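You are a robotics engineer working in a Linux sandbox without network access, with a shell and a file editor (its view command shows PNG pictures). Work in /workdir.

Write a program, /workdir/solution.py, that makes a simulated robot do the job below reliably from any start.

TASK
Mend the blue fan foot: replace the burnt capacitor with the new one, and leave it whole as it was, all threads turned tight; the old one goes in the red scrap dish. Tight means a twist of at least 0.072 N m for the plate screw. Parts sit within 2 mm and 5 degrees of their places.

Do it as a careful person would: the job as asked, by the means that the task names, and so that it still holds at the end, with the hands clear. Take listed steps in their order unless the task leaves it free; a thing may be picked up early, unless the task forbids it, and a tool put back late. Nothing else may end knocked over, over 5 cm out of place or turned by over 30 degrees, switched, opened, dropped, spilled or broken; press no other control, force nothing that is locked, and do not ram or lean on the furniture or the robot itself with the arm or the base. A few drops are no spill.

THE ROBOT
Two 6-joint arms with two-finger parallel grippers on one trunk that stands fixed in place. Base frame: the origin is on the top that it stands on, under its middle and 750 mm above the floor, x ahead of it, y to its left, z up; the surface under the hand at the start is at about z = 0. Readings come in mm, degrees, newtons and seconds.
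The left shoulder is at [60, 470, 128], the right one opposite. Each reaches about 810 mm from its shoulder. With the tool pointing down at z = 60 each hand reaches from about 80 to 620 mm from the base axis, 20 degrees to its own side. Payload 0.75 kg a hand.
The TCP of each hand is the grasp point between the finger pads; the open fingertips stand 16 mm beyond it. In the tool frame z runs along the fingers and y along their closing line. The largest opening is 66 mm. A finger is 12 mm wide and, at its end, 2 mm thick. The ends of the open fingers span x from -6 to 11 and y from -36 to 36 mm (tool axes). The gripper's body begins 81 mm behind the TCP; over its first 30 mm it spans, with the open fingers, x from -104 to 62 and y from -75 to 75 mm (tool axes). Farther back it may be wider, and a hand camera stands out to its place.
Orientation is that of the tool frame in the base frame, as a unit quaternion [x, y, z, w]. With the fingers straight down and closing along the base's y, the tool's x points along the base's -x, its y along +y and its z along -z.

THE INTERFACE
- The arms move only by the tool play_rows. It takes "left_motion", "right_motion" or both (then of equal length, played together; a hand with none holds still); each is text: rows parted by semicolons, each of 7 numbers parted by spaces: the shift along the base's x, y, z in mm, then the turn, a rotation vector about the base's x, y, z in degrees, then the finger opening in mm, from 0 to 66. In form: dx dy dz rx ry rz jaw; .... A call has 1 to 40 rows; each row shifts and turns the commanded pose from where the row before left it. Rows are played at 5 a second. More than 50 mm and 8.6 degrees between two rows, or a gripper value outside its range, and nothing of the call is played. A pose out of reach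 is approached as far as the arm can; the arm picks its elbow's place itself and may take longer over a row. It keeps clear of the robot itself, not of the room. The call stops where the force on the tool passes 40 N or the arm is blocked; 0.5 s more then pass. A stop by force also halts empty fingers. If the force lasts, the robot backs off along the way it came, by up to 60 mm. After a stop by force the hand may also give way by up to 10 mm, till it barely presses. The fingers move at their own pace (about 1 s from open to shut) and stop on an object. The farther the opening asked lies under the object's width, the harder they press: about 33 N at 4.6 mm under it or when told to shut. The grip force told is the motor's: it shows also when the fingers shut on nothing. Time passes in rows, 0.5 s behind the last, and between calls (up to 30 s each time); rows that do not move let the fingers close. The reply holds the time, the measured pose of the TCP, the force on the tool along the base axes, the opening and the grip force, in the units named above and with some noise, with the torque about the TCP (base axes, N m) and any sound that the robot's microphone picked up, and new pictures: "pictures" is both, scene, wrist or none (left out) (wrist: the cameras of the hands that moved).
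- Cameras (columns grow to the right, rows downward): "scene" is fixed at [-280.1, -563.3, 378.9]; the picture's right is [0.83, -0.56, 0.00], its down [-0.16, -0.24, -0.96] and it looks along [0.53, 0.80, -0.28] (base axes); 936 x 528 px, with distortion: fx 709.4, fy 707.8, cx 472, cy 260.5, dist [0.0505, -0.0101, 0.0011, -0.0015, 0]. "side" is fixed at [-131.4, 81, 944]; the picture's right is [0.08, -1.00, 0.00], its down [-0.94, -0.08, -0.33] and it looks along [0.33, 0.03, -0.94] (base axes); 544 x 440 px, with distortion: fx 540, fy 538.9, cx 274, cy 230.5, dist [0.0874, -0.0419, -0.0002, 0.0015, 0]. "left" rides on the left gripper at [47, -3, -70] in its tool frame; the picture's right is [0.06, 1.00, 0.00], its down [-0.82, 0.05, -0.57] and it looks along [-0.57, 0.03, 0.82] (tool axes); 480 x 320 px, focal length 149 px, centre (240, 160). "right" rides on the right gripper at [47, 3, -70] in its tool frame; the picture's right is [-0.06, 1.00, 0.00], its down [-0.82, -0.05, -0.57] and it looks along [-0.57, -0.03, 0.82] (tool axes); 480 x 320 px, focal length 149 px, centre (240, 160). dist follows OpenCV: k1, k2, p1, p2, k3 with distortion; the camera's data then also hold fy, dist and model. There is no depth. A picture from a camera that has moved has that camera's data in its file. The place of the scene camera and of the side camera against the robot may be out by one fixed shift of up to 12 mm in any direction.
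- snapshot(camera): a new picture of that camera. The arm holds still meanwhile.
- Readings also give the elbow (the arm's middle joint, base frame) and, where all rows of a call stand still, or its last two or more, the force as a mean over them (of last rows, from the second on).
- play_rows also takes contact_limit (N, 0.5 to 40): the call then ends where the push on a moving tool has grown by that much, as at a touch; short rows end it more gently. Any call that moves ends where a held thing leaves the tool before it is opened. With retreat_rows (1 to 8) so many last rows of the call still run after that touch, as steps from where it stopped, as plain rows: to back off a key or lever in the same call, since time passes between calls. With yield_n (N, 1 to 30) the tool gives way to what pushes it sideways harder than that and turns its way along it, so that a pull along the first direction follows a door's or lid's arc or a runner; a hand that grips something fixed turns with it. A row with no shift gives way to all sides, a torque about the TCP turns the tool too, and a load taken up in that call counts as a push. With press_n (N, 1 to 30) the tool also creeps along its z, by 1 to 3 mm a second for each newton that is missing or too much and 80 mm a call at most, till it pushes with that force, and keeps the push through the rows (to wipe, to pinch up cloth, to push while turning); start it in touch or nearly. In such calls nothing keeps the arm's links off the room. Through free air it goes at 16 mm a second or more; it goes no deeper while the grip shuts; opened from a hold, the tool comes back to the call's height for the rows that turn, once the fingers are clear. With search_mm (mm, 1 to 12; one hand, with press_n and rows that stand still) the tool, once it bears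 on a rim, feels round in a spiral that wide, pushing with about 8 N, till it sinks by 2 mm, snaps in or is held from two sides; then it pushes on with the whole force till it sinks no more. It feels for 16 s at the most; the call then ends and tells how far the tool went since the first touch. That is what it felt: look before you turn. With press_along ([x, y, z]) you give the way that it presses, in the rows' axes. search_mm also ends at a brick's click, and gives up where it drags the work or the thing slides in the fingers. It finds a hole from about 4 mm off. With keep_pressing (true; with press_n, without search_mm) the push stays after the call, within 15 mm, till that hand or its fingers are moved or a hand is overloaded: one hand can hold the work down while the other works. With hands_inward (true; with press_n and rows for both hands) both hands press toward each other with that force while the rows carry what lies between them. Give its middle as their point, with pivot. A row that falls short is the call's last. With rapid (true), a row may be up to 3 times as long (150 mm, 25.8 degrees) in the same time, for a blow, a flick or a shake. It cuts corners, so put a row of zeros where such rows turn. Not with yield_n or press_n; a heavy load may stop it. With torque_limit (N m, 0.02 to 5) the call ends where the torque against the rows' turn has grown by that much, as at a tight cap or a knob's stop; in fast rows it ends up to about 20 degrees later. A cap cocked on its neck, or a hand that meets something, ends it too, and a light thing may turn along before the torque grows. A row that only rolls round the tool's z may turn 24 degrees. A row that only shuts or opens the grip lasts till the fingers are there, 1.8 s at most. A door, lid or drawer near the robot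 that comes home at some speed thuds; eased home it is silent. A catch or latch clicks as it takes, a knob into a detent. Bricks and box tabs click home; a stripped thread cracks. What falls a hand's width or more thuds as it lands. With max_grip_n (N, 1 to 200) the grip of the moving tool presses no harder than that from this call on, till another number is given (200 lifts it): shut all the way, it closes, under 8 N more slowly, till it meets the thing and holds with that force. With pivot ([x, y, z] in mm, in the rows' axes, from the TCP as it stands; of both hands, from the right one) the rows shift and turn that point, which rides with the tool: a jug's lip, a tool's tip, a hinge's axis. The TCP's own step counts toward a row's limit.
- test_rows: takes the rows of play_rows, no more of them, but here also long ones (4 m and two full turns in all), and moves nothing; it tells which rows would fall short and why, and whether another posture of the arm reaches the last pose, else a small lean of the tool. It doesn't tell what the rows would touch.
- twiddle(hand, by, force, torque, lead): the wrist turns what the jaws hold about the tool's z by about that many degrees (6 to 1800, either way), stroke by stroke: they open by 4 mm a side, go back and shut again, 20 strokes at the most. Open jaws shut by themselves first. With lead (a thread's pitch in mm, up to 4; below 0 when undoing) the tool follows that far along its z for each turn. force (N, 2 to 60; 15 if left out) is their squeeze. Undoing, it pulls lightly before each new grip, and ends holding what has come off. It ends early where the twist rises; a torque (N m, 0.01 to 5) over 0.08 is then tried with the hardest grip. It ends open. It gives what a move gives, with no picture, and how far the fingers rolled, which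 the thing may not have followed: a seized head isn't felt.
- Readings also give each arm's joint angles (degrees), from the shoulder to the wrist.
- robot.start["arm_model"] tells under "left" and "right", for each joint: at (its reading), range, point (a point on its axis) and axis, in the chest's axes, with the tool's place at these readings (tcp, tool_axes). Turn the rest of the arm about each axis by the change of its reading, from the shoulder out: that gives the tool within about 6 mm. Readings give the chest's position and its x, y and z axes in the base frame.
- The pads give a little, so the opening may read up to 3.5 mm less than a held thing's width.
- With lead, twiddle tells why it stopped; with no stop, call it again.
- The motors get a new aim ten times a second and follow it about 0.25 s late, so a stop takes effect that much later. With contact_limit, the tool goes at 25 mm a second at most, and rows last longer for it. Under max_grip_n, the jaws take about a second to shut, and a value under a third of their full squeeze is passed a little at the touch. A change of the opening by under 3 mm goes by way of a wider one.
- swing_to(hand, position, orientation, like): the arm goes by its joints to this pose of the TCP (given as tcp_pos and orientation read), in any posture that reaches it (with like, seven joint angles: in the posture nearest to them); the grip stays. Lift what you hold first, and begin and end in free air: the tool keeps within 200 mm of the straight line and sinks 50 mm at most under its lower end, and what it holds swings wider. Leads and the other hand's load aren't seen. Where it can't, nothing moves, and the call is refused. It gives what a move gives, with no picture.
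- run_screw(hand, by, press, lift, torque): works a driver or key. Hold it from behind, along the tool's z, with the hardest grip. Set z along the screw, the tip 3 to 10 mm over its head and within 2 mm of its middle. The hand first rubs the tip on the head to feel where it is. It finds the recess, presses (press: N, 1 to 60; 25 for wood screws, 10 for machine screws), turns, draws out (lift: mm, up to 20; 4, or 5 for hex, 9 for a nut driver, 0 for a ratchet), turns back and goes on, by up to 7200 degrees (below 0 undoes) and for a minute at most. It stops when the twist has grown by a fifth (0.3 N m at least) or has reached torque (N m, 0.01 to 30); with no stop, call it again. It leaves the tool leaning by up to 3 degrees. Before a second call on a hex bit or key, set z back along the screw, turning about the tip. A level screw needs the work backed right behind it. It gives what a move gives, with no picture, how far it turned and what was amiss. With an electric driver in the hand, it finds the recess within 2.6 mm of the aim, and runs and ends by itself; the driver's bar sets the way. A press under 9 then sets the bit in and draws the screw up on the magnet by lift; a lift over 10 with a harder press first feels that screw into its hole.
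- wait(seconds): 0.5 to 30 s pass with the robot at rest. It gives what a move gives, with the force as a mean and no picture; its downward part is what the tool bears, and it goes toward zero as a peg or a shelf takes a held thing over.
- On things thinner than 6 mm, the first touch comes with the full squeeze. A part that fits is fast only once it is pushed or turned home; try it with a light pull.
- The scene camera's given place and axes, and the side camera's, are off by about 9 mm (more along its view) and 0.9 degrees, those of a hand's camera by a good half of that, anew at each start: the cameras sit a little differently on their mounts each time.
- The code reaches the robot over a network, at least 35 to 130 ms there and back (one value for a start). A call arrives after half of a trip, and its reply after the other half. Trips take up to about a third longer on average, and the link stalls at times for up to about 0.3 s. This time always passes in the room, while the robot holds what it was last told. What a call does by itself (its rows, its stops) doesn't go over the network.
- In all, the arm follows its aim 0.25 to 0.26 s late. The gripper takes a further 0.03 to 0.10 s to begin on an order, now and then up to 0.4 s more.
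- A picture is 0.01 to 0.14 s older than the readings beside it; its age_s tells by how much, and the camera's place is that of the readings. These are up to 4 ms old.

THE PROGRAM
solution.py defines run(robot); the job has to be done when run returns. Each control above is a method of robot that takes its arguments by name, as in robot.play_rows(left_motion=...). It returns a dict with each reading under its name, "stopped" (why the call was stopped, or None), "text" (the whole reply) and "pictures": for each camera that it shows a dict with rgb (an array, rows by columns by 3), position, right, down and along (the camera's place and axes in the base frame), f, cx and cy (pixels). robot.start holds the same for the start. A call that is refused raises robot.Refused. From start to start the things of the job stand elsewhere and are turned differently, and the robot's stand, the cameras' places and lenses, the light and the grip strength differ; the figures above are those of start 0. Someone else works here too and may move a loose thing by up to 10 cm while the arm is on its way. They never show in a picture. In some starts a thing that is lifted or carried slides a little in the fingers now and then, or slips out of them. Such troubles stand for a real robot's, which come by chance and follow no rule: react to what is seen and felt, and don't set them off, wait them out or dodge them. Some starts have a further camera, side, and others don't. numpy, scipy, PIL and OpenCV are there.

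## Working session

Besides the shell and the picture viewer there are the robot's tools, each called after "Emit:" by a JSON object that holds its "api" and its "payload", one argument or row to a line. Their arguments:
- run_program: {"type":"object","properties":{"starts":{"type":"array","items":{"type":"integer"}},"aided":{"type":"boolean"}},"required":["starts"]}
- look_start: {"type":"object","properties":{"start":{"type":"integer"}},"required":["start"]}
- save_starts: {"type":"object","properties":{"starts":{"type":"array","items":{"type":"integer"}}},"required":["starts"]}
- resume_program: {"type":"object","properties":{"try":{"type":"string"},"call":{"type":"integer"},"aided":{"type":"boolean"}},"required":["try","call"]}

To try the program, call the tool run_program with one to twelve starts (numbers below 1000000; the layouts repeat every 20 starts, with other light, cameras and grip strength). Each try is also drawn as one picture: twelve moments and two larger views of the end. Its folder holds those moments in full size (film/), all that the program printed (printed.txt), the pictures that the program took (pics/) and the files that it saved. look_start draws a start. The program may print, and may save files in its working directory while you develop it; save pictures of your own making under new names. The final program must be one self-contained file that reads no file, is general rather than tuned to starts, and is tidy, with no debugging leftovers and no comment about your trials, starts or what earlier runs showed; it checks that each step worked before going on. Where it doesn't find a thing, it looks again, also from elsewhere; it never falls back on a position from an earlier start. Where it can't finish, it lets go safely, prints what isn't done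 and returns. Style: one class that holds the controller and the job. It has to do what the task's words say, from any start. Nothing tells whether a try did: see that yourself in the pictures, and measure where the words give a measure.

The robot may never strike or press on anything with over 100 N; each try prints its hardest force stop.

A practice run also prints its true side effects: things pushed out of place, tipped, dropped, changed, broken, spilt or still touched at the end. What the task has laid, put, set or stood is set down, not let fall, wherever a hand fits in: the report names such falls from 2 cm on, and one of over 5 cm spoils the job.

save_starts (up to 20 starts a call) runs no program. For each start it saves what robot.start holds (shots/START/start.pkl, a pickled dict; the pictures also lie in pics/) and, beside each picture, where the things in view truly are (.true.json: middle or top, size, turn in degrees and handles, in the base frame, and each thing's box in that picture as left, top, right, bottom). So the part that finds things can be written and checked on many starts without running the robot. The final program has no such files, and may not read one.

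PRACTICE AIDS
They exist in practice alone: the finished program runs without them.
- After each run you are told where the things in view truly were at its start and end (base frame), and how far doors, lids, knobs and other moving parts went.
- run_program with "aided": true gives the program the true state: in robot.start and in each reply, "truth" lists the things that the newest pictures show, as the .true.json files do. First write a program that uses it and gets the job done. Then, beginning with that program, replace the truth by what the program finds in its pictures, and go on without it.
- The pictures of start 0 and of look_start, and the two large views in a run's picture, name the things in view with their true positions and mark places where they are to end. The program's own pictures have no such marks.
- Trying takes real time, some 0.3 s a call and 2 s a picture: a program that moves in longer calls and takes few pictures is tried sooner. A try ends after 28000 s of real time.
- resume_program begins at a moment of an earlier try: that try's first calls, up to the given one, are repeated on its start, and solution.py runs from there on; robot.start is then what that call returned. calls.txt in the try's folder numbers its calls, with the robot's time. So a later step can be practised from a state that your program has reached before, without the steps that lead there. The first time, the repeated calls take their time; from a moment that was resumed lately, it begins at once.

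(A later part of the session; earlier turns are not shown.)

```bash
cd /workdir; cat src/00_head* src/10_arm*
```

```text
"""Replace the capacitor in the blue fan foot.

All places are in the work frame: its origin lies on the table under the middle
of the foot, its axes run along the foot's sides. Each hand learns how its joint
readings map to that frame from what its own camera sees of the foot's rim.
Lengths are in mm, angles in degrees.
"""
from itertools import product
from types import SimpleNamespace

import cv2
import numpy as np
from scipy import ndimage
from scipy.spatial.transform import Rotation

# The parts.
MAT_Z, BORDER_Z, CLEAT_Z, RIM_Z, PLATE_Z = 8.0, 13.0, 24.0, 52.0, 51.0
CARRY_Z, OVERHEAD_Z, PARK_Z, FRONT_X = 82.0, 255.0, 270.0, 175.0
SCREWS = np.array([[55.0, 55, 0], [-55, 55, 0], [55, -55, 0], [-55, -55, 0]])
BOSS_Z, DISH_Z, HEAD_HEIGHT, HEAD_WIDTH, RIB_WIDTH = 48.0, 12.0, 3.1, 7.9, 14.0
STROKE, TWIST, WORK_Y = 190.0, 0.19, -48.0
CAPACITOR, DISH, TRAY = (37.0, 15.0, 25.0), (92.0, 72.0), (240.0, 500.0)
DRIVER_TIP_Z, HOLDER_Z, HANDLE_Z, CAP_Z, DRIVER_YAW = 10.0, 83.0, 148.0, 203.0, 50.0

# The hand: straight edges and the outline of one finger, with y counted from its pad.
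TIP, PAD_X = 15.0, 3.3
FINGER_EDGES = np.array([
    [[17.76, 23.03, -33.42], [7.92, 0.76, 16.3]], [[11.61, 0.1, 14.7], [2.06, -0.07, 14.99]],
    [[-0.95, -0.28, 17.22], [-26.01, 6.75, -52.09]], [[3.65, 6.1, -20.23], [9.66, 6.07, -43.11]],
    [[10.13, 6.37, -44.49], [19.15, 7.59, -54.1]], [[18.65, 7.69, -56.49], [7.48, 7.55, -56.57]]])
FINGER_OUTLINE = np.array([[9, 0, 16], [0, 0, 16], [-31, 7, -66], [-31, 7, -85],
                           [-31, 300, -85], [18, 300, -33], [18, 23, -33]], float)
JOINT_FRICTION = np.array([0.35, 0.55, 0.38, 0.05, 0.08, 0.2])
JOINT_STIFFNESS = 7000.0  # N mm for each degree, at the shoulder and the elbow.
PECKS = np.array([[0, 0, 0], [0, 0, 0], [1.5, 0, 0], [-1.5, 0, 0], [0, 1.5, 0], [0, -1.5, 0]])
STILL = np.zeros(6)
FIRST_DOUBT = np.array([4, 0.4, 0.4, 3, 3, 4, 60, 60, 2.0])
POSE_SCATTER = np.array([0.3, 0.3, 0.3, 0.1, 0.1, 0.1])
NARROWING = (10, 6, 4, 2.5, 1.5)  # How many pixels away edges are sought, round by round.


def require(condition, trouble):
    if not condition:
        raise RuntimeError(trouble)


def frame(position=(0, 0, 0), turn=(0, 0, 0)):
    """A 4 x 4 pose from a position and a rotation vector."""
    pose = np.eye(4)
    pose[:3, :3] = cv2.Rodrigues(np.radians(np.array(turn, float)))[0]
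    pose[:3, 3] = position
    return pose


def upright(position, yaw):
    """The tool pointing down, with its camera looking toward yaw."""
    return frame(position, (0, 0, yaw)) @ frame(turn=(0, 180, 0))


def raised(pose, height):
    return frame((0, 0, height)) @ pose


def nudge(pose, step):
    """The pose shifted and turned by six numbers given in the outer axes."""
    moved = frame(turn=step[3:6]) @ pose
    moved[:3, 3] = pose[:3, 3] + step[:3]
    return moved


def gap(goal, pose):
    """The step that nudges pose to goal."""
    turn = Rotation.from_matrix(goal[:3, :3] @ pose[:3, :3].T).as_rotvec(degrees=True)
    return np.r_[goal[:3, 3] - pose[:3, 3], turn]


def place(pose, points):
    return np.asarray(points, float) @ pose[:3, :3].T + pose[:3, 3]


def wrap(angle, period=360.0):
    return (angle + period / 2) % period - period / 2


def eased(rows, length):
    """The shares of a way that are done after each row; a fast move gets a soft start and end."""
    count = int(rows) + 1
    shares = np.arange(1.0, count + 1)
    return (np.r_[0.3, shares[:-1], count - 0.4, count - 0.12, count] if length / count > 3 else shares) / count


def stroke(back, *stops):
    """Rows of (roll, opening): the open fingers roll back, shut, and return by way of these stops."""
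    rows, rolls = [], (0, back, *stops, 0)
    for first, last in zip(rolls, rolls[1:]):
        between = np.linspace(first, last, int(abs(last - first) / 24) + 2)
        rows += [(roll, 0 if first else 18) for roll in (*between, last)]
    return rows


def square_distance(points, half, radius):
    """How far points lie outside a level square with round corners."""
    local = abs(np.asarray(points)[..., :2]) - (half - radius)
    return np.linalg.norm(np.maximum(local, 0), axis=-1) + np.minimum(local.max(-1), 0) - radius


def filled(low, high, spacing=12.0):
    """A grid of points that fills a box."""
    axes = [np.linspace(a, b, int((b - a) / spacing) + 2) for a, b in zip(low, high)]
    return np.stack(np.meshgrid(*axes), -1).reshape(-1, 3)


def rounded_square(half, radius, z, step=3.0):
    """Points on a level square with round corners, and their outward normals."""
    flat = half - radius
    side = np.linspace(-flat, flat, int(2 * flat / step))
    arc = np.linspace(0, np.pi / 2, int(radius * np.pi / 2 / step) + 2)[1:-1]
    normals = np.vstack([np.tile([1.0, 0, 0], (len(side), 1)), np.c_[np.cos(arc), np.sin(arc), 0 * arc]])
    points = radius * normals + [flat, 0, z]
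    points[:, 1] += np.r_[side, np.full(len(arc), flat)]
    turns = [frame(turn=(0, 0, a)) for a in (0, 90, 180, 270)]
    return np.vstack([place(t, points) for t in turns]), np.vstack([place(t, normals) for t in turns])


def circle(radius, centre, count=24):
    angles = np.arange(count) * 2 * np.pi / count
    return centre + radius * np.c_[np.cos(angles), np.sin(angles), 0 * angles]


def box(size, centre=(0, 0, 0)):
    return centre + (np.mgrid[:2, :2, :2].reshape(3, -1).T - 0.5) * size


def lying_plate(spot):
    """How the plate comes to lie with its middle at a spot: on the foot, leaning on it or beside it."""
    out = square_distance(spot, 80, 30)
    if not -5 < out < 70:
        return frame((*spot[:2], RIM_Z + 3 if out < 0 else BORDER_Z + 5))
    away, slope = spot - np.clip(spot, -50, 50), (RIM_Z - BORDER_Z) / (80 + out)
    turn = np.degrees(slope) * np.cross([0, 0, 1], away) / np.linalg.norm(away)
    return frame((*spot[:2], RIM_Z + 3 - slope * out), turn)


def robust_step(residuals, x, prior):
    """One Gauss-Newton step with Cauchy weights; prior is the information that holds x at zero."""
    r = residuals(x)
    jac = np.array([(residuals(x + 1e-3 * e) - r) / 1e-3 for e in np.eye(len(x))]).T
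    dx = np.zeros(len(x))
    for _ in range(8):
        weighted = jac.T / (1 + (r + jac @ dx) ** 2)
        information = weighted @ jac + prior
        dx = -np.linalg.solve(information, weighted @ r + prior @ x)
    return x + dx, r + jac @ dx, information


def project(view, camera, points):
    local = (np.asarray(points, float) - camera[:3, 3]) @ camera[:3, :3]
    return view.centre + view.f * local[..., :2] / np.maximum(local[..., 2:], 1e-3)


def back_project(view, camera, pixels, z):
    flat = (np.asarray(pixels, float) - view.centre) / view.f
    rays = np.concatenate([flat, np.ones(flat.shape[:-1] + (1,))], -1) @ camera[:3, :3].T
    return camera[:3, 3] + rays * (z - camera[2, 3]) / np.minimum(rays[..., 2:], -1e-3)


def sample(image, pixels):
    if image.ndim == 3:
        return np.stack([sample(channel, pixels) for channel in cv2.split(image)], -1)
    return ndimage.map_coordinates(image, [pixels[..., 1], pixels[..., 0]], order=1, mode="nearest")


def edge_pixels(view, camera, points, tangents):
    """Where points of an edge fall in the picture, and the edge's unit normals there."""
    pixels = project(view, camera, points)
    along = project(view, camera, points + 0.1 * tangents) - pixels
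    along /= np.linalg.norm(along, axis=1, keepdims=True) + 1e-12
    return pixels, np.c_[along[:, 1], -along[:, 0]]


def find_edges(image, pixels, normals, reach):
    """The steepest rise, or change of colour, within reach along each normal: its place and its slope."""
    steps = np.arange(-reach - 1, reach + 1.01, 0.25)
    line = pixels[:, None] + steps[:, None] * normals[:, None]
    aside = np.c_[-normals[:, 1], normals[:, 0]][:, None]
    profile = sum(sample(image, line + k * aside) for k in (-1, 0, 1)) / 3
    slope = 4 * ndimage.gaussian_filter1d(profile, 2.5, axis=1, order=1, mode="nearest")
    if image.ndim == 3:
        slope = np.sqrt(slope.mean(2) ** 2 + 6 * slope.var(2))
    row = np.arange(len(pixels))
    at = np.argmax((slope * np.exp(-0.5 * (steps / reach) ** 2))[:, 4:-4], axis=1) + 4
    for _ in range(3):
        at = at + (slope[row, at + 1] > slope[row, at]) - 1 * (slope[row, at - 1] > slope[row, at])
    before, peak, after = slope[row, at - 1], slope[row, at], slope[row, at + 1]
    offset = steps[at] + 0.125 * np.clip((before - after) / np.minimum(before - 2 * peak + after, -1e-9), -2, 2)
    return pixels + offset[:, None] * normals, np.where(abs(offset) < reach, peak, 0)


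def grid(half, cell):
    """A level square of points round the origin."""
    steps = np.arange(-round(half / cell), round(half / cell) + 1) * cell
    return np.stack(np.meshgrid(steps, steps, 0.0, indexing="ij"), -1)[:, :, 0]


def top_view(view, image, places):
    """What the image shows at a grid of places."""
    return cv2.remap(image, np.float32(project(view, view.camera, places)), None, cv2.INTER_LINEAR)


def cover(view, points):
    """The pixels that a convex body hides."""
    mask, points = np.zeros_like(view.light), points[(points - view.camera[:3, 3]) @ view.camera[:3, 2] > 20]
    if len(points):
        cv2.fillConvexPoly(mask, cv2.convexHull(np.int32(project(view, view.camera, points))), 1)
    return mask


def find_ring(view, near, reach, bore, radius):
    """The best place within reach for a bright level ring round a dark hole, and how well it matches."""
    half = int(2 * radius + 7)
    out = np.hypot(*np.mgrid[-half:half + 1, -half:half + 1] * 0.5)
    hole, ring, outside = out < bore - 0.4, (out > bore + 0.7) & (out < radius - 0.5), abs(out - radius - 2.2) < 1
    kernel = np.float32(ring / ring.sum() - 0.6 * hole / hole.sum() - 0.4 * outside / outside.sum())
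    places = grid(reach + half / 2, 0.5) + near
    match = cv2.matchTemplate(top_view(view, view.light, places), kernel, cv2.TM_CCOEFF_NORMED)
    _, score, _, (j, i) = cv2.minMaxLoc(match)
    return places[i + half, j + half], score


def patches(view, mask, z):
    """The mask's patches, taken to lie at height z: for each its pose, with x the long way, and its two sizes."""
    found = []
    for contour in cv2.findContours(np.uint8(mask * view.free), cv2.RETR_EXTERNAL, cv2.CHAIN_APPROX_NONE)[0]:
        if len(contour) > 12 and sample(cv2.erode(view.free, None), contour).min() > 0:
            outline = back_project(view, view.camera, contour, z)[..., :2]
            centre, sizes, yaw = cv2.minAreaRect(np.float32(outline))
            found.append((frame((*centre, z), (0, 0, yaw + 90 * (sizes[1] > sizes[0]))), max(sizes), min(sizes)))
    return found


def silhouette(view, pose, parts):
    """Points and tangents along the outlines of a body's convex parts, in the body's frame."""
    points, tangents = [], []
    for part in parts:
        pixels = np.clip(project(view, view.camera, place(pose, part)), -2000, 2000)
        hull = cv2.convexHull(pixels.astype(np.float32), returnPoints=False)[:, 0]
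        for i, j in zip(hull, np.roll(hull, -1)):
            count = min(int(np.linalg.norm(pixels[j] - pixels[i]) / 2.5) + 1, 30)
            points.append(part[i] + (np.arange(count)[:, None] + 0.5) / count * (part[j] - part[i]))
            tangents += [(part[j] - part[i]) / np.linalg.norm(part[j] - part[i])] * count
    return np.vstack(points), np.array(tangents)


def outline_edges(view, pose, parts, reach):
    """Points of a body's outline, each with the edge found near it in the picture and a weight."""
    points, tangents = silhouette(view, pose, parts)
    pixels, normals = edge_pixels(view, view.camera, place(pose, points), tangents @ pose[:3, :3].T)
    found, slope = find_edges(view.colour, pixels, normals, reach)
    weight, visible = (slope > 2) * np.clip(slope / 10, 0.3, 1) * 4 / reach, sample(view.free, pixels) > 0.99
    return points[visible], found[visible], normals[visible], weight[visible]


def fit_body(views, pose, parts, spread, reaches):
    """Fit a body's pose to its outlines; gives the pose and the share of the visible outline that agrees."""
    def misses(step):
        moved = pose @ frame(step[:3], step[3:])
        return np.concatenate([((project(view, view.camera, place(moved, points)) - found) * normals).sum(1)
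                               for view, (points, found, normals, _) in zip(views, edges)])
    x = np.zeros(6)
    for reach in reaches:
        edges = [outline_edges(view, pose @ frame(x[:3], x[3:]), parts, reach) for view in views]
        weight = np.concatenate([edge[3] for edge in edges])
        x = robust_step(lambda step: misses(step) * weight, x, np.diag(np.array(spread, float) ** -2))[0]
    return pose @ frame(x[:3], x[3:]), np.sum((abs(misses(x)) < 0.9) & (weight > 0)) / max(len(weight), 12)


# Rounds of strokes on a screw, and how far over the plate the fingertips keep in each.
# An undone screw catches in its thread again if it is lifted; a last stroke in and out, kept low, frees it.
UNDO = [*((2 * stroke(STROKE), rise) for rise in (-0.4, 0.2, 0.6, 0.6, 0.6, 0.4)),
        (stroke(STROKE), -0.4), (stroke(35, 135), -3.0)]
RUN_IN = [(2 * stroke(-STROKE), rise) for rise in (1.1, 1.1, 1.1, 0.8, 0.2, -0.4)]
# The plate as convex parts, counted from the middle of its top: the slab, the rib and the screw heads.
SCREW_HEAD = np.vstack([circle(4, (0, 0, 0.6)), circle(4, (0, 0, 2.8)), circle(3.4, (0, 0, 3.7))])
PLATE = [np.vstack([rounded_square(74.3, 24.3, z, 8)[0] for z in (0, -3)]), box((14, 61, 10), (0, 0, 5)),
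         *(SCREW_HEAD + screw for screw in SCREWS)]
BLOCK, SOCKET = [box(CAPACITOR), box(CAPACITOR)[1::2]], frame((0, 0, 31.5), (0, 0, 90))
FOOT = np.vstack([rounded_square(80, 30, z, 10)[0] for z in (MAT_Z, RIM_Z)])
SEAT, RIB_GRIP = frame((0, 0, PLATE_Z)), upright((0, 0, 18), -90) @ frame((-PAD_X, 0, 0))
# The room that the hand takes up: rail, camera, bracket and wrist; and one finger.
HAND = np.vstack([filled((-42, -75, -108), (16, 75, -81)), filled((16, -16, -95), (62, 16, -65)),
                  filled((-104, -24, -152), (-20, 24, -98)), filled((-30, -32, -235), (30, 32, -108), 25)])
FINGER = np.vstack([np.linspace(*ends, 10) for ends in (
    ((8, 2, 15), (18, 24, -33)), ((-2, 2, 15), (-31, 7, -66)), ((-2, 2, 15), (-20, 38, -66)))])


class FanFootRepair:
    """The controller of both arms, and the job."""

    def __init__(self, robot):
        self.robot = robot
        self.reply = robot.start
        self.right = self.make_arm("right", -1)
        self.left = self.make_arm("left", 1)
        self.holder = None  # The mouth of the screwdriver's holder.
        self.dish = None
        self.socket = SOCKET  # The way round in which the new capacitor goes in.
        self.plate = None  # Its pose while it is off the foot.
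        self.plate_level = None  # The height at which the fingertips meet the seated plate.
        self.tray_shift = 0.0
        self.slip = None  # The two ends of the way on which a load was lost.
        self.sounds = ""

    # ------------------------------------------------------------------ the arms

    def make_arm(self, name, side):
        model = self.robot.start["arm_model"][name]
        chest = np.array(self.robot.start["chest position"], float)
        axes = np.array(model["axis"], float)
        real = np.linalg.norm(axes, axis=1) > 0.5
        tool, mount = frame(chest + model["tcp"]), frame((47.2, -2.8 * side, -70.9))
        tool[:3, :3] = Rotation.from_matrix(np.array(model["tool_axes"]).T).as_matrix()
        mount[:3, :3] = Rotation.from_euler("ZXZ", [-90 - 3.45 * side, 35.1, 180], degrees=True).as_matrix()
        arm = SimpleNamespace(
            name=name, side=side, real=real, tool=tool, mount=mount,
            axes=axes[real] / np.linalg.norm(axes[real], axis=1, keepdims=True),
            points=np.array(model["point"])[real] + chest, rest=np.array(model["at"])[real],
            limits=np.array(model["range"])[real], jaw=66.0,
            # The pose of the load in the tool's frame, and the tool's pose where it took the load.
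            load=None, origin=None,
            # The height of the seated plate's top, as this hand's fingertips feel it.
            level=PLATE_Z,
            # What to add to the six joint readings, and then to the position, to reach the work frame.
            offsets=np.zeros(9), doubt=np.diag(FIRST_DOUBT ** 2),
            # How far each joint's command must lie from its angle to bear the arm's weight.
            lead=np.array([0, -0.9, -0.5, 0, 0, 0]), slack=np.zeros(6))
        self.read(arm)
        arm.command = self.forward(arm, arm.joints)[0]
        return arm

    @staticmethod
    def forward(arm, joints):
        """The tool's pose at these joint angles, and how it changes with each of them."""
        pose, axes, points = np.eye(4), [], []
        for axis, point, angle in zip(arm.axes, arm.points, joints - arm.rest):
            axes.append(pose[:3, :3] @ axis)
            points.append(place(pose, point))
            link = frame(turn=axis * angle)
            link[:3, 3] = point - link[:3, :3] @ point
            pose = pose @ link
        pose = pose @ arm.tool
        return pose, np.c_[np.radians(np.cross(axes, pose[:3, 3] - points)), axes].T

    def inverse(self, arm, goal, joints):
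        """The joint angles for a pose, found from nearby ones; None if it is out of reach."""
        for _ in range(30):
            pose, jac = self.forward(arm, joints)
            miss = gap(goal, pose)
            if np.abs(miss).max() < 0.004:
                joints = wrap(joints)
                within = (joints > arm.limits[:, 0] + 1) & (joints < arm.limits[:, 1] - 1)
                return joints if within.all() else None
            step = np.linalg.solve(jac.T @ jac + 1e-4 * np.eye(6), jac.T @ miss)
            joints = joints + step * min(1.0, 15 / np.abs(step).max())
        return None

    def read(self, arm):
        """Take over the last reply; the tool's pose refines the rounded joint readings."""
        joints = np.array(self.reply[arm.name + "_joint angles"], float)[arm.real]
        told = frame(self.reply[arm.name + "_tcp_pos"])
        told[:3, :3] = Rotation.from_quat(self.reply[arm.name + "_orientation"]).as_matrix()
        pose, jac = self.forward(arm, joints)
        arm.joints = joints + np.linalg.solve(jac.T @ jac + 2 * np.eye(6), jac.T @ gap(told, pose))
        arm.opening = self.reply[arm.name + "_opening"]
        arm.force = np.array(self.reply[arm.name + "_force"], float)
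        arm.moment = np.array(self.reply[arm.name + "_moment"], float)

    def pose(self, arm, joints=None):
        """Where the tool is in the work frame, now or at these joint readings."""
        joints = arm.joints if joints is None else joints
        return frame(arm.offsets[6:]) @ self.forward(arm, joints + arm.offsets[:6])[0]

    def held(self, arm):
        """The pose of the hand's load, or of the empty hand."""
        return self.pose(arm) if arm.load is None else self.pose(arm) @ arm.load

    def joints_for(self, arm, goal, near=None):
        """The joint readings at which the tool has this pose in the work frame, or None."""
        if near is None:
            near = min((np.array([70.0, 20, 80, 0, 80, roll]) for roll in (-135, -45, 45, 135)),
                       key=lambda joints: np.linalg.norm(gap(goal, self.pose(arm, joints))[3:]))
        joints = self.inverse(arm, frame(-arm.offsets[6:]) @ goal, near + arm.offsets[:6])
        return None if joints is None else joints - arm.offsets[:6]

    def take(self, reply):
        """Take over a reply; gives the reason why its call was stopped, if it was."""
        self.reply = reply
        self.sounds += str(reply.get("heard") or "")
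        self.read(self.left)
        self.read(self.right)
        return reply["stopped"] or ""

    def swing(self, arm, joints):
        """Go to these joint angles. Unlike rows, this leaves the command known."""
        arm.command, like = self.forward(arm, joints + arm.lead)[0], np.zeros(len(arm.real))
        like[arm.real] = joints
        self.take(self.robot.swing_to(
            hand=arm.name, position=arm.command[:3, 3].tolist(), like=like.tolist(),
            orientation=Rotation.from_matrix(arm.command[:3, :3]).as_quat().tolist()))

    def play(self, arm, rows, **options):
        """Play rows of (step, opening) and keep track of the command; False if a lost pinch ends them."""
        arm.slack = np.zeros(6)
        for first in range(0, len(rows), 40):
            batch, before = rows[first:first + 40], self.held(arm)
            text = "; ".join(" ".join(f"{v:.4f}" for v in (*step, jaw)) for step, jaw in batch)
            for step, arm.jaw in batch:
                arm.command = nudge(arm.command, step)
            stop = self.take(self.robot.play_rows(**{arm.name + "_motion": text}, **options))
            if stop:
                arm.command = self.forward(arm, arm.joints + arm.lead)[0]
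            if arm.load is not None and (arm.opening < 6 or "left the tool" in stop):
                self.slip, arm.load = np.array([before[:3, 3], self.held(arm)[:3, 3]]), None
                raise RuntimeError(f"the load slipped out of the {arm.name} hand")
            if stop:
                require("left the tool" in stop, stop)
                return False
        return True

    def shift(self, arm, way):
        """Shift the command as it stands, so that the arm goes on bearing its load and doesn't dip."""
        shares = np.diff(eased(np.linalg.norm(way) / 8, 99), prepend=0)
        self.play(arm, [(share * np.r_[way, 0, 0, 0], arm.jaw) for share in shares])

    def rows_through(self, arm, commands, jaw):
        """Rows that lead the command through these sets of joint angles."""
        rows, last = [], arm.command
        for joints in commands:
            pose = self.forward(arm, joints)[0]
            step = gap(pose, last)
            parts = int(max(np.linalg.norm(step[:3]) / 48, np.linalg.norm(step[3:]) / 8.4)) + 1
            rows += [(step / parts, jaw)] * parts
            last = pose
        return rows

    def follow(self, arm, path, jaw, learn=True):
        """Go through joint readings. Each command leads by the joint's friction, and drops that lead at the end."""
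        signs, commands = np.zeros(6), []
        for last, joints in zip([arm.joints, *path], path):
            signs = np.where(abs(joints - last) > 0.04 / len(path), np.sign(joints - last), signs)
            commands.append(joints + arm.lead + signs * JOINT_FRICTION)
        commands += [commands[-1], path[-1] + arm.lead]
        jaw = arm.jaw if jaw is None else jaw
        require(any(self.play(arm, self.rows_through(arm, commands, jaw)) for _ in range(2)), "a move was cut short")
        if learn:
            arm.lead[:3] += 0.5 * np.clip(path[-1] - arm.joints, -0.6, 0.6)[:3]

    def move(self, arm, goal, speed=30.0, jaw=None, learn=True):
        """Go straight to a pose; speed is in mm a row."""
        start, path = self.pose(arm), [arm.joints]
        way = gap(goal, start)
        for share in eased(max(np.linalg.norm(way[:3]) / speed, np.linalg.norm(way[3:]) / 7), np.abs(way).max()):
            path.append(self.joints_for(arm, nudge(start, share * way), path[-1]))
            require(path[-1] is not None, f"a pose is out of the {arm.name} arm's reach")
        self.follow(arm, path[1:], jaw, learn)

    def carry(self, arm, goal, speed=25.0, learn=True):
        """Move the load straight to a pose."""
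        self.move(arm, goal @ np.linalg.inv(arm.load), speed, learn=learn)

    def overhead(self, arm, joints, height):
        """These joint readings with the hand lifted to a height; it is drawn in and righted as far as that needs."""
        unrolled = joints * [1, 1, 1, 1, 1, 0]
        pose = self.pose(arm, unrolled)
        inward = (arm.points[1] + arm.offsets[6:] - pose[:3, 3]) * [0.3, 0.3, 0]
        relief = np.r_[inward, np.degrees(np.cross(pose[:3, 2], [0, 0, -1]))]
        for share in np.linspace(0, 1, 11) if height > pose[2, 3] + 5 else ():
            found = self.joints_for(arm, nudge(raised(pose, height - pose[2, 3]), share * relief), unrolled)
            if found is not None and found[2] > 20:
                return np.r_[found[:5], joints[5]]
        return joints

    def travel(self, arm, goal, jaw=None, heights=(0, 130, 190, OVERHEAD_Z)):
        """Go to a pose by the joints, at the lowest of these heights at which the way is clear."""
        end, jaw = self.joints_for(arm, goal), arm.jaw if jaw is None else jaw
        require(end is not None, f"a pose is out of the {arm.name} arm's reach")
        for height in heights:
            path = [arm.joints]
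            for stop in (self.overhead(arm, arm.joints, height), self.overhead(arm, end, height), end):
                last = path[-1]
                way = np.linalg.norm(gap(self.pose(arm, stop), self.pose(arm, last))[:3])
                if way > 0.01 or len(path) == 1 and stop is end:
                    rows = max(way / 35, np.abs(stop - last).max() / 7)
                    path += [last + share * (stop - last) for share in eased(rows, 99)]
            room = [self.clearance(arm, joints, max(jaw, arm.opening)) for joints in path]
            if min(room) > min(12, room[0] - 2, room[-1] - 2):
                break
        self.follow(arm, path[1:], jaw)

    def clearance(self, arm, joints, jaw):
        """How far the hand and forearm are from the foot, the screwdriver and the leaflet's side of the table."""
        tool = self.pose(arm, joints)
        fingers = FINGER + [0, jaw / 2, 0]
        points = place(tool, np.vstack([HAND, fingers, fingers * [1, -1, 1]]))
        x, y, z = points.T
        out = square_distance(points, 80, 30)
        room = [np.maximum(abs(out + 2.5) - 2.5, z - RIM_Z), 0.8 * (FRONT_X + 0.7 * z - x),
                np.max([abs(out - 8) - 8, np.minimum(abs(x), abs(y)) - 31, z - CLEAT_Z], axis=0),
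                np.maximum(abs(abs(x) - TRAY[0] / 2 + 2) - 4, z - BORDER_Z)]
        if self.holder is not None:
            upper = self.pose(arm, np.r_[joints[:3], arm.rest[3:] - arm.offsets[3:6]]) @ np.linalg.inv(arm.tool)
            for body, radius in ((points, 20), (np.linspace(*place(upper, arm.points[[2, 4]]), 20), 55)):
                aside = np.hypot(*(body - self.holder)[:, :2].T)
                room.append(np.hypot(aside, np.maximum(body[:, 2] - 198, 0)) - radius)
        return min(part.min() for part in room)

    def creep(self, arm, point, stride, rests=1):
        """One short step of the load or the empty hand toward a point, allowing for the joints that stick."""
        wanted = np.clip((point - self.held(arm)[:3, 3]) * [0.7, 0.7, 1], [-2, -2, -stride], [2, 2, stride])
        jac, before, slack = self.forward(arm, arm.joints)[1], arm.joints, arm.slack
        rates, step = np.linalg.inv(jac)[:, :3], np.zeros(3)
        for _ in range(60):
            pull = slack + rates @ step
            step += 0.3 * (wanted - jac[:3] @ (pull - np.clip(pull, -JOINT_FRICTION, JOINT_FRICTION)) - 0.06 * step)
        self.play(arm, [(np.r_[step, 0, 0, 0], arm.jaw)] + [(STILL, arm.jaw)] * rests)
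        moved = arm.joints - before
        slack = np.where(abs(moved) > 0.08, np.sign(moved), slack + rates @ step - moved)
        arm.slack = np.clip(slack, -JOINT_FRICTION, JOINT_FRICTION)

    def steer(self, arm, point, stride=2.5):
        """Creep straight up or down to a point; False if something is in the way."""
        way = point[2] - self.held(arm)[2, 3]
        for _ in range(int(abs(way) / stride) + 4):
            self.creep(arm, point, stride)
            if (point[2] - self.held(arm)[2, 3]) * np.sign(way) < 0.6:
                return True
            if arm.force[2] * np.sign(way) < -12:
                break
        return False

    def swirl(self, arm, point, radius):
        """Swing the load from the wrist in a shrinking spiral that ends over a point."""
        spiral = np.tile(circle(radius, 0, 8), (5, 1)) * np.linspace(1, 0, 40)[:, None] + point - self.held(arm)[:3, 3]
        commands = np.tile(self.inverse(arm, arm.command, arm.joints), (len(spiral), 1))
        commands[:, 3:5] += np.linalg.solve(self.forward(arm, arm.joints)[1][:2, 3:5], spiral[:, :2].T).T
        self.play(arm, self.rows_through(arm, commands, arm.jaw))

    def stiffness(self, arm):
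        """How many newtons the tool presses for each mm that its command lies too low."""
        return 3.4e5 / np.sum((arm.command[:2, 3] - arm.points[1, :2]) ** 2)

    def touch_down(self, arm, point, press=4.0):
        """Creep down toward a point till the tool bears on something; gives the push, or 0 if there was none."""
        self.set_jaw(arm, arm.jaw)
        forces = [arm.force[2]]
        while len(forces) < 30 and self.held(arm)[2, 3] > point[2] + 0.6:
            self.creep(arm, point, np.clip(3 / self.stiffness(arm), 0.6, 2), rests=2)
            push = arm.force[2] - np.median(forces[:3])
            if push > press:
                return push
            forces.append(arm.force[2])
        return 0.0

    def press(self, arm, force):
        """Lean the shoulder and the elbow so that the tool presses straight down with that much more force."""
        lean = -np.degrees(self.forward(arm, arm.joints)[1][2]) * [0, 1, 1, 0, 0, 0] * force / JOINT_STIFFNESS
        command = self.inverse(arm, arm.command, arm.joints)
        self.play(arm, self.rows_through(arm, [command + share * lean for share in (0.4, 0.8, 1, 1, 1)], arm.jaw))

    def set_jaw(self, arm, jaw):
        self.play(arm, [(STILL, jaw)] * 2)
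```

```bash
cd /workdir; cat src/70_driver* src/80_job* src/90_tail*
```

```text
    # ------------------------------------------------------------------ the screwdriver

    def see_cap(self, arm, near, within):
        """The middle of the screwdriver's red cap, if it shows near this place."""
        view = self.picture(arm)
        for pose, length, width in patches(view, view.red > 0.06, CAP_Z):
            if 25 < width <= length < 45 and np.linalg.norm(pose[:2, 3] - near[:2]) < within:
                return pose[:3, 3]
        return None

    def find_driver(self, arm):
        """Find the screwdriver that stands on the right half of the tray, and end above it."""
        for x, y in ((0, -170), (40, -220), (-40, -140)):
            self.travel(arm, upright((x, y, PARK_Z), 90), 66)
            cap = self.see_cap(arm, (0, -220), 125)
            if cap is not None:
                self.move(arm, upright((*cap[:2], OVERHEAD_Z), DRIVER_YAW))
                cap = self.see_cap(arm, cap, 8)
            if cap is not None:
                self.holder = np.r_[cap[:2], HOLDER_Z]
                return
        raise RuntimeError("the screwdriver isn't found")

    def take_driver(self, arm):
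        self.find_driver(arm)
        grip = upright((*self.holder[:2], HANDLE_Z), DRIVER_YAW)
        self.move(arm, raised(grip, 10), 20)
        self.steer(arm, grip[:3, 3], 3)
        self.set_jaw(arm, 0)
        require(20 < arm.opening < 38, "the screwdriver's handle was missed")
        self.hold(arm, frame((0, 0, DRIVER_TIP_Z - self.pose(arm)[2, 3])))
        arm.origin = None
        self.move(arm, raised(self.pose(arm), 98), 8)
        self.measure_tip(arm)

    def measure_tip(self, arm):
        """Find the driver's black tip in the hand, against the pale mat."""
        length = arm.load[2, 3]
        self.move(arm, upright((15, -200, 240), DRIVER_YAW))
        view = self.picture(arm)
        around = np.mgrid[-6:6:0.1, -6:6:0.1].reshape(2, -1).T + project(view, arm.mount, (0, 0, length))
        bar = ndimage.gaussian_filter(np.log(view.light + 10), (0.9, 1.3), order=(2, 0))
        pixel = around[np.argmax(ndimage.map_coordinates(bar, around.T[::-1]))]
        ray = arm.mount[:3, :3] @ np.r_[(pixel - view.centre) / view.f, 1]
        arm.load = frame(arm.mount[:3, 3] + ray * (length - 6 - arm.mount[2, 3]) / ray[2] + [-1.2, 0, 6])
        return view

    def return_driver(self, arm):
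        """Stand the screwdriver in its holder again."""
        for aside in PECKS:
            seen, score = find_ring(self.measure_tip(arm), self.holder, 14, 4, 10)
            self.holder = seen if score > 0.3 else self.holder
            dbg(self.holder, score, arm.load[:3,3])
            mouth = frame(self.holder + aside) @ upright((0, 0, 0), DRIVER_YAW)
            self.carry(arm, raised(mouth, 14))
            self.steer(arm, raised(mouth, 3)[:3, 3])
            if not self.touch_down(arm, raised(mouth, -7)[:3, 3], 6):
                break
            self.carry(arm, raised(mouth, 14))
        else:
            raise RuntimeError("the screwdriver doesn't go into its holder")
        home = raised(mouth, DRIVER_TIP_Z - HOLDER_Z)
        self.carry(arm, raised(home, 4), 6, learn=False)
        self.touch_down(arm, raised(home, -2)[:3, 3])
        arm.load = None
        self.set_jaw(arm, 66)
        self.move(arm, raised(self.pose(arm), OVERHEAD_Z - HANDLE_Z), 20)

    def wring(self, arm):
        """Turn the driver on in short steps; True once the screw bears the twist over many readings."""
        for step in self.roll_steps(arm, arm.load, range(5, 181, 5)):
            twists = []
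            while not twists or np.mean(twists) > TWIST - 0.007 * (6 - len(twists)):
                if len(twists) == 6:
                    return True
                self.play(arm, [(STILL if twists else step, 0)])
                twists.append(-arm.moment @ arm.command[:3, 2])
        return False

    def tighten(self, screw):
        """Set the driver into a screw and turn till the twist is well over what is asked."""
        arm = self.use(self.right)
        if arm.load is None:
            self.take_driver(arm)
        for aside in PECKS:
            head = upright(screw + aside + [0, 0, PLATE_Z + HEAD_HEIGHT], 115)
            self.travel(arm, raised(head, 22) @ np.linalg.inv(arm.load))
            self.unsettle(0.6, 0.3)
            self.look(arm)
            self.carry(arm, raised(head, 14))
            self.steer(arm, raised(head, 3)[:3, 3])
            push = self.touch_down(arm, raised(head, -8)[:3, 3], 3)
            self.press(arm, 8)
            j = arm.joints[5]; p0 = self.held(arm)[:3, 3] - screw  # dbg(
            tight = self.wring(arm) and np.linalg.norm(self.held(arm)[:2, 3] - screw[:2]) < 4.5
            dbg('#%d' % self.robot.n, 'tighten', screw[:2], p0, self.held(arm)[:3, 3] - screw, tight, '%.0f' % (arm.joints[5] - j))
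            self.play(arm, [(step, 0) for step in self.roll_steps(arm, arm.load, [-6])])
            self.press(arm, -8 - push)
            self.move(arm, raised(self.pose(arm), 28), learn=False)
            self.swing(arm, arm.joints)
            if tight:
                return
        self.measure_tip(arm)
        raise RuntimeError("a screw doesn't get tight")

    # ------------------------------------------------------------------ the job

    def draw_tray(self):
        """Find the foot, and slide its tray to where both hands reach all screws."""
        self.recover()
        self.calibrate(self.use(self.left), (175, 35))
        self.slide_tray(WORK_Y + self.left.offsets[7])
        self.plate_level = self.feel_plate(self.left)

    def ready_right_hand(self):
        self.calibrate(self.use(self.right), -self.left.offsets[6:8] - [0, 15])
        self.find_driver(self.right)

    def empty_hand(self, arm):
        """Put what the hand still holds back where it was taken."""
        if arm.load is not None and arm.origin is None:
            self.return_driver(arm)
        elif arm.load is not None:
            self.travel(arm, raised(arm.origin, 60))
            self.release(arm, self.lower(arm, arm.origin @ arm.load), arm.opening + 10)

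    def put_driver_back(self):
        self.empty_hand(self.right)
        self.find_driver(self.right)

    def return_tray(self):
        if abs(self.tray_shift) > 10:
            require(self.plate is None and self.left.load is None, "the plate isn't on the foot")
            self.slide_tray(-self.tray_shift)

    def recover(self):
        """Get both hands into free air, with their commands known."""
        for arm in (self.left, self.right):
            if arm.load is None:
                self.set_jaw(arm, min(arm.opening + 12, 66))
            if self.held(arm)[2, 3] < 95:
                self.shift(arm, (0, 0, 100 - self.held(arm)[2, 3]))
            self.swing(arm, arm.joints)

    def attempt(self, words, action, *arguments):
        """Do one step of the job, several times if need be; False if it doesn't work."""
        for again in range(5):
            try:
                if again:
                    self.recover()
                action(*arguments)
                return True
            except (RuntimeError, self.robot.Refused) as trouble:
                print(f"Trouble with {words}: {trouble}.")
        return False

    def steps(self):
        return [("finding the fan foot", self.draw_tray),
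                ("finding the screwdriver", self.ready_right_hand),
                *(("undoing the screws", self.spin_screw, screw, UNDO) for screw in SCREWS[::-1]),
                ("taking the plate off", self.take_plate_off),
                ("putting the burnt capacitor in the dish", self.scrap_old_capacitor),
                ("fitting the new capacitor", self.fit_new_capacitor),
                ("putting the plate back", self.put_plate_back),
                *(("running the screws in", self.spin_screw, screw, RUN_IN) for screw in SCREWS),
                *(("tightening the screws", self.tighten, screw) for screw in SCREWS[[2, 1, 0, 3]]),
                ("putting the screwdriver back", self.put_driver_back)]

    def last_steps(self):
        return [*(("putting down what a hand holds", self.empty_hand, arm) for arm in (self.left, self.right)),
                ("sliding the tray back", self.return_tray),
                *(("drawing the hands back", self.park, arm) for arm in (self.left, self.right))]

    def run(self):
        undone = self.steps()
        while undone and self.attempt(*undone[0]):
            undone.pop(0)
        undone += [step for step in self.last_steps() if not self.attempt(*step)]
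        if undone:
            print("Not done:", ", ".join(dict.fromkeys(step[0] for step in undone)))
        else:
            print("The fan foot is mended.")


def run(robot):
    FanFootRepair(robot).run()
```

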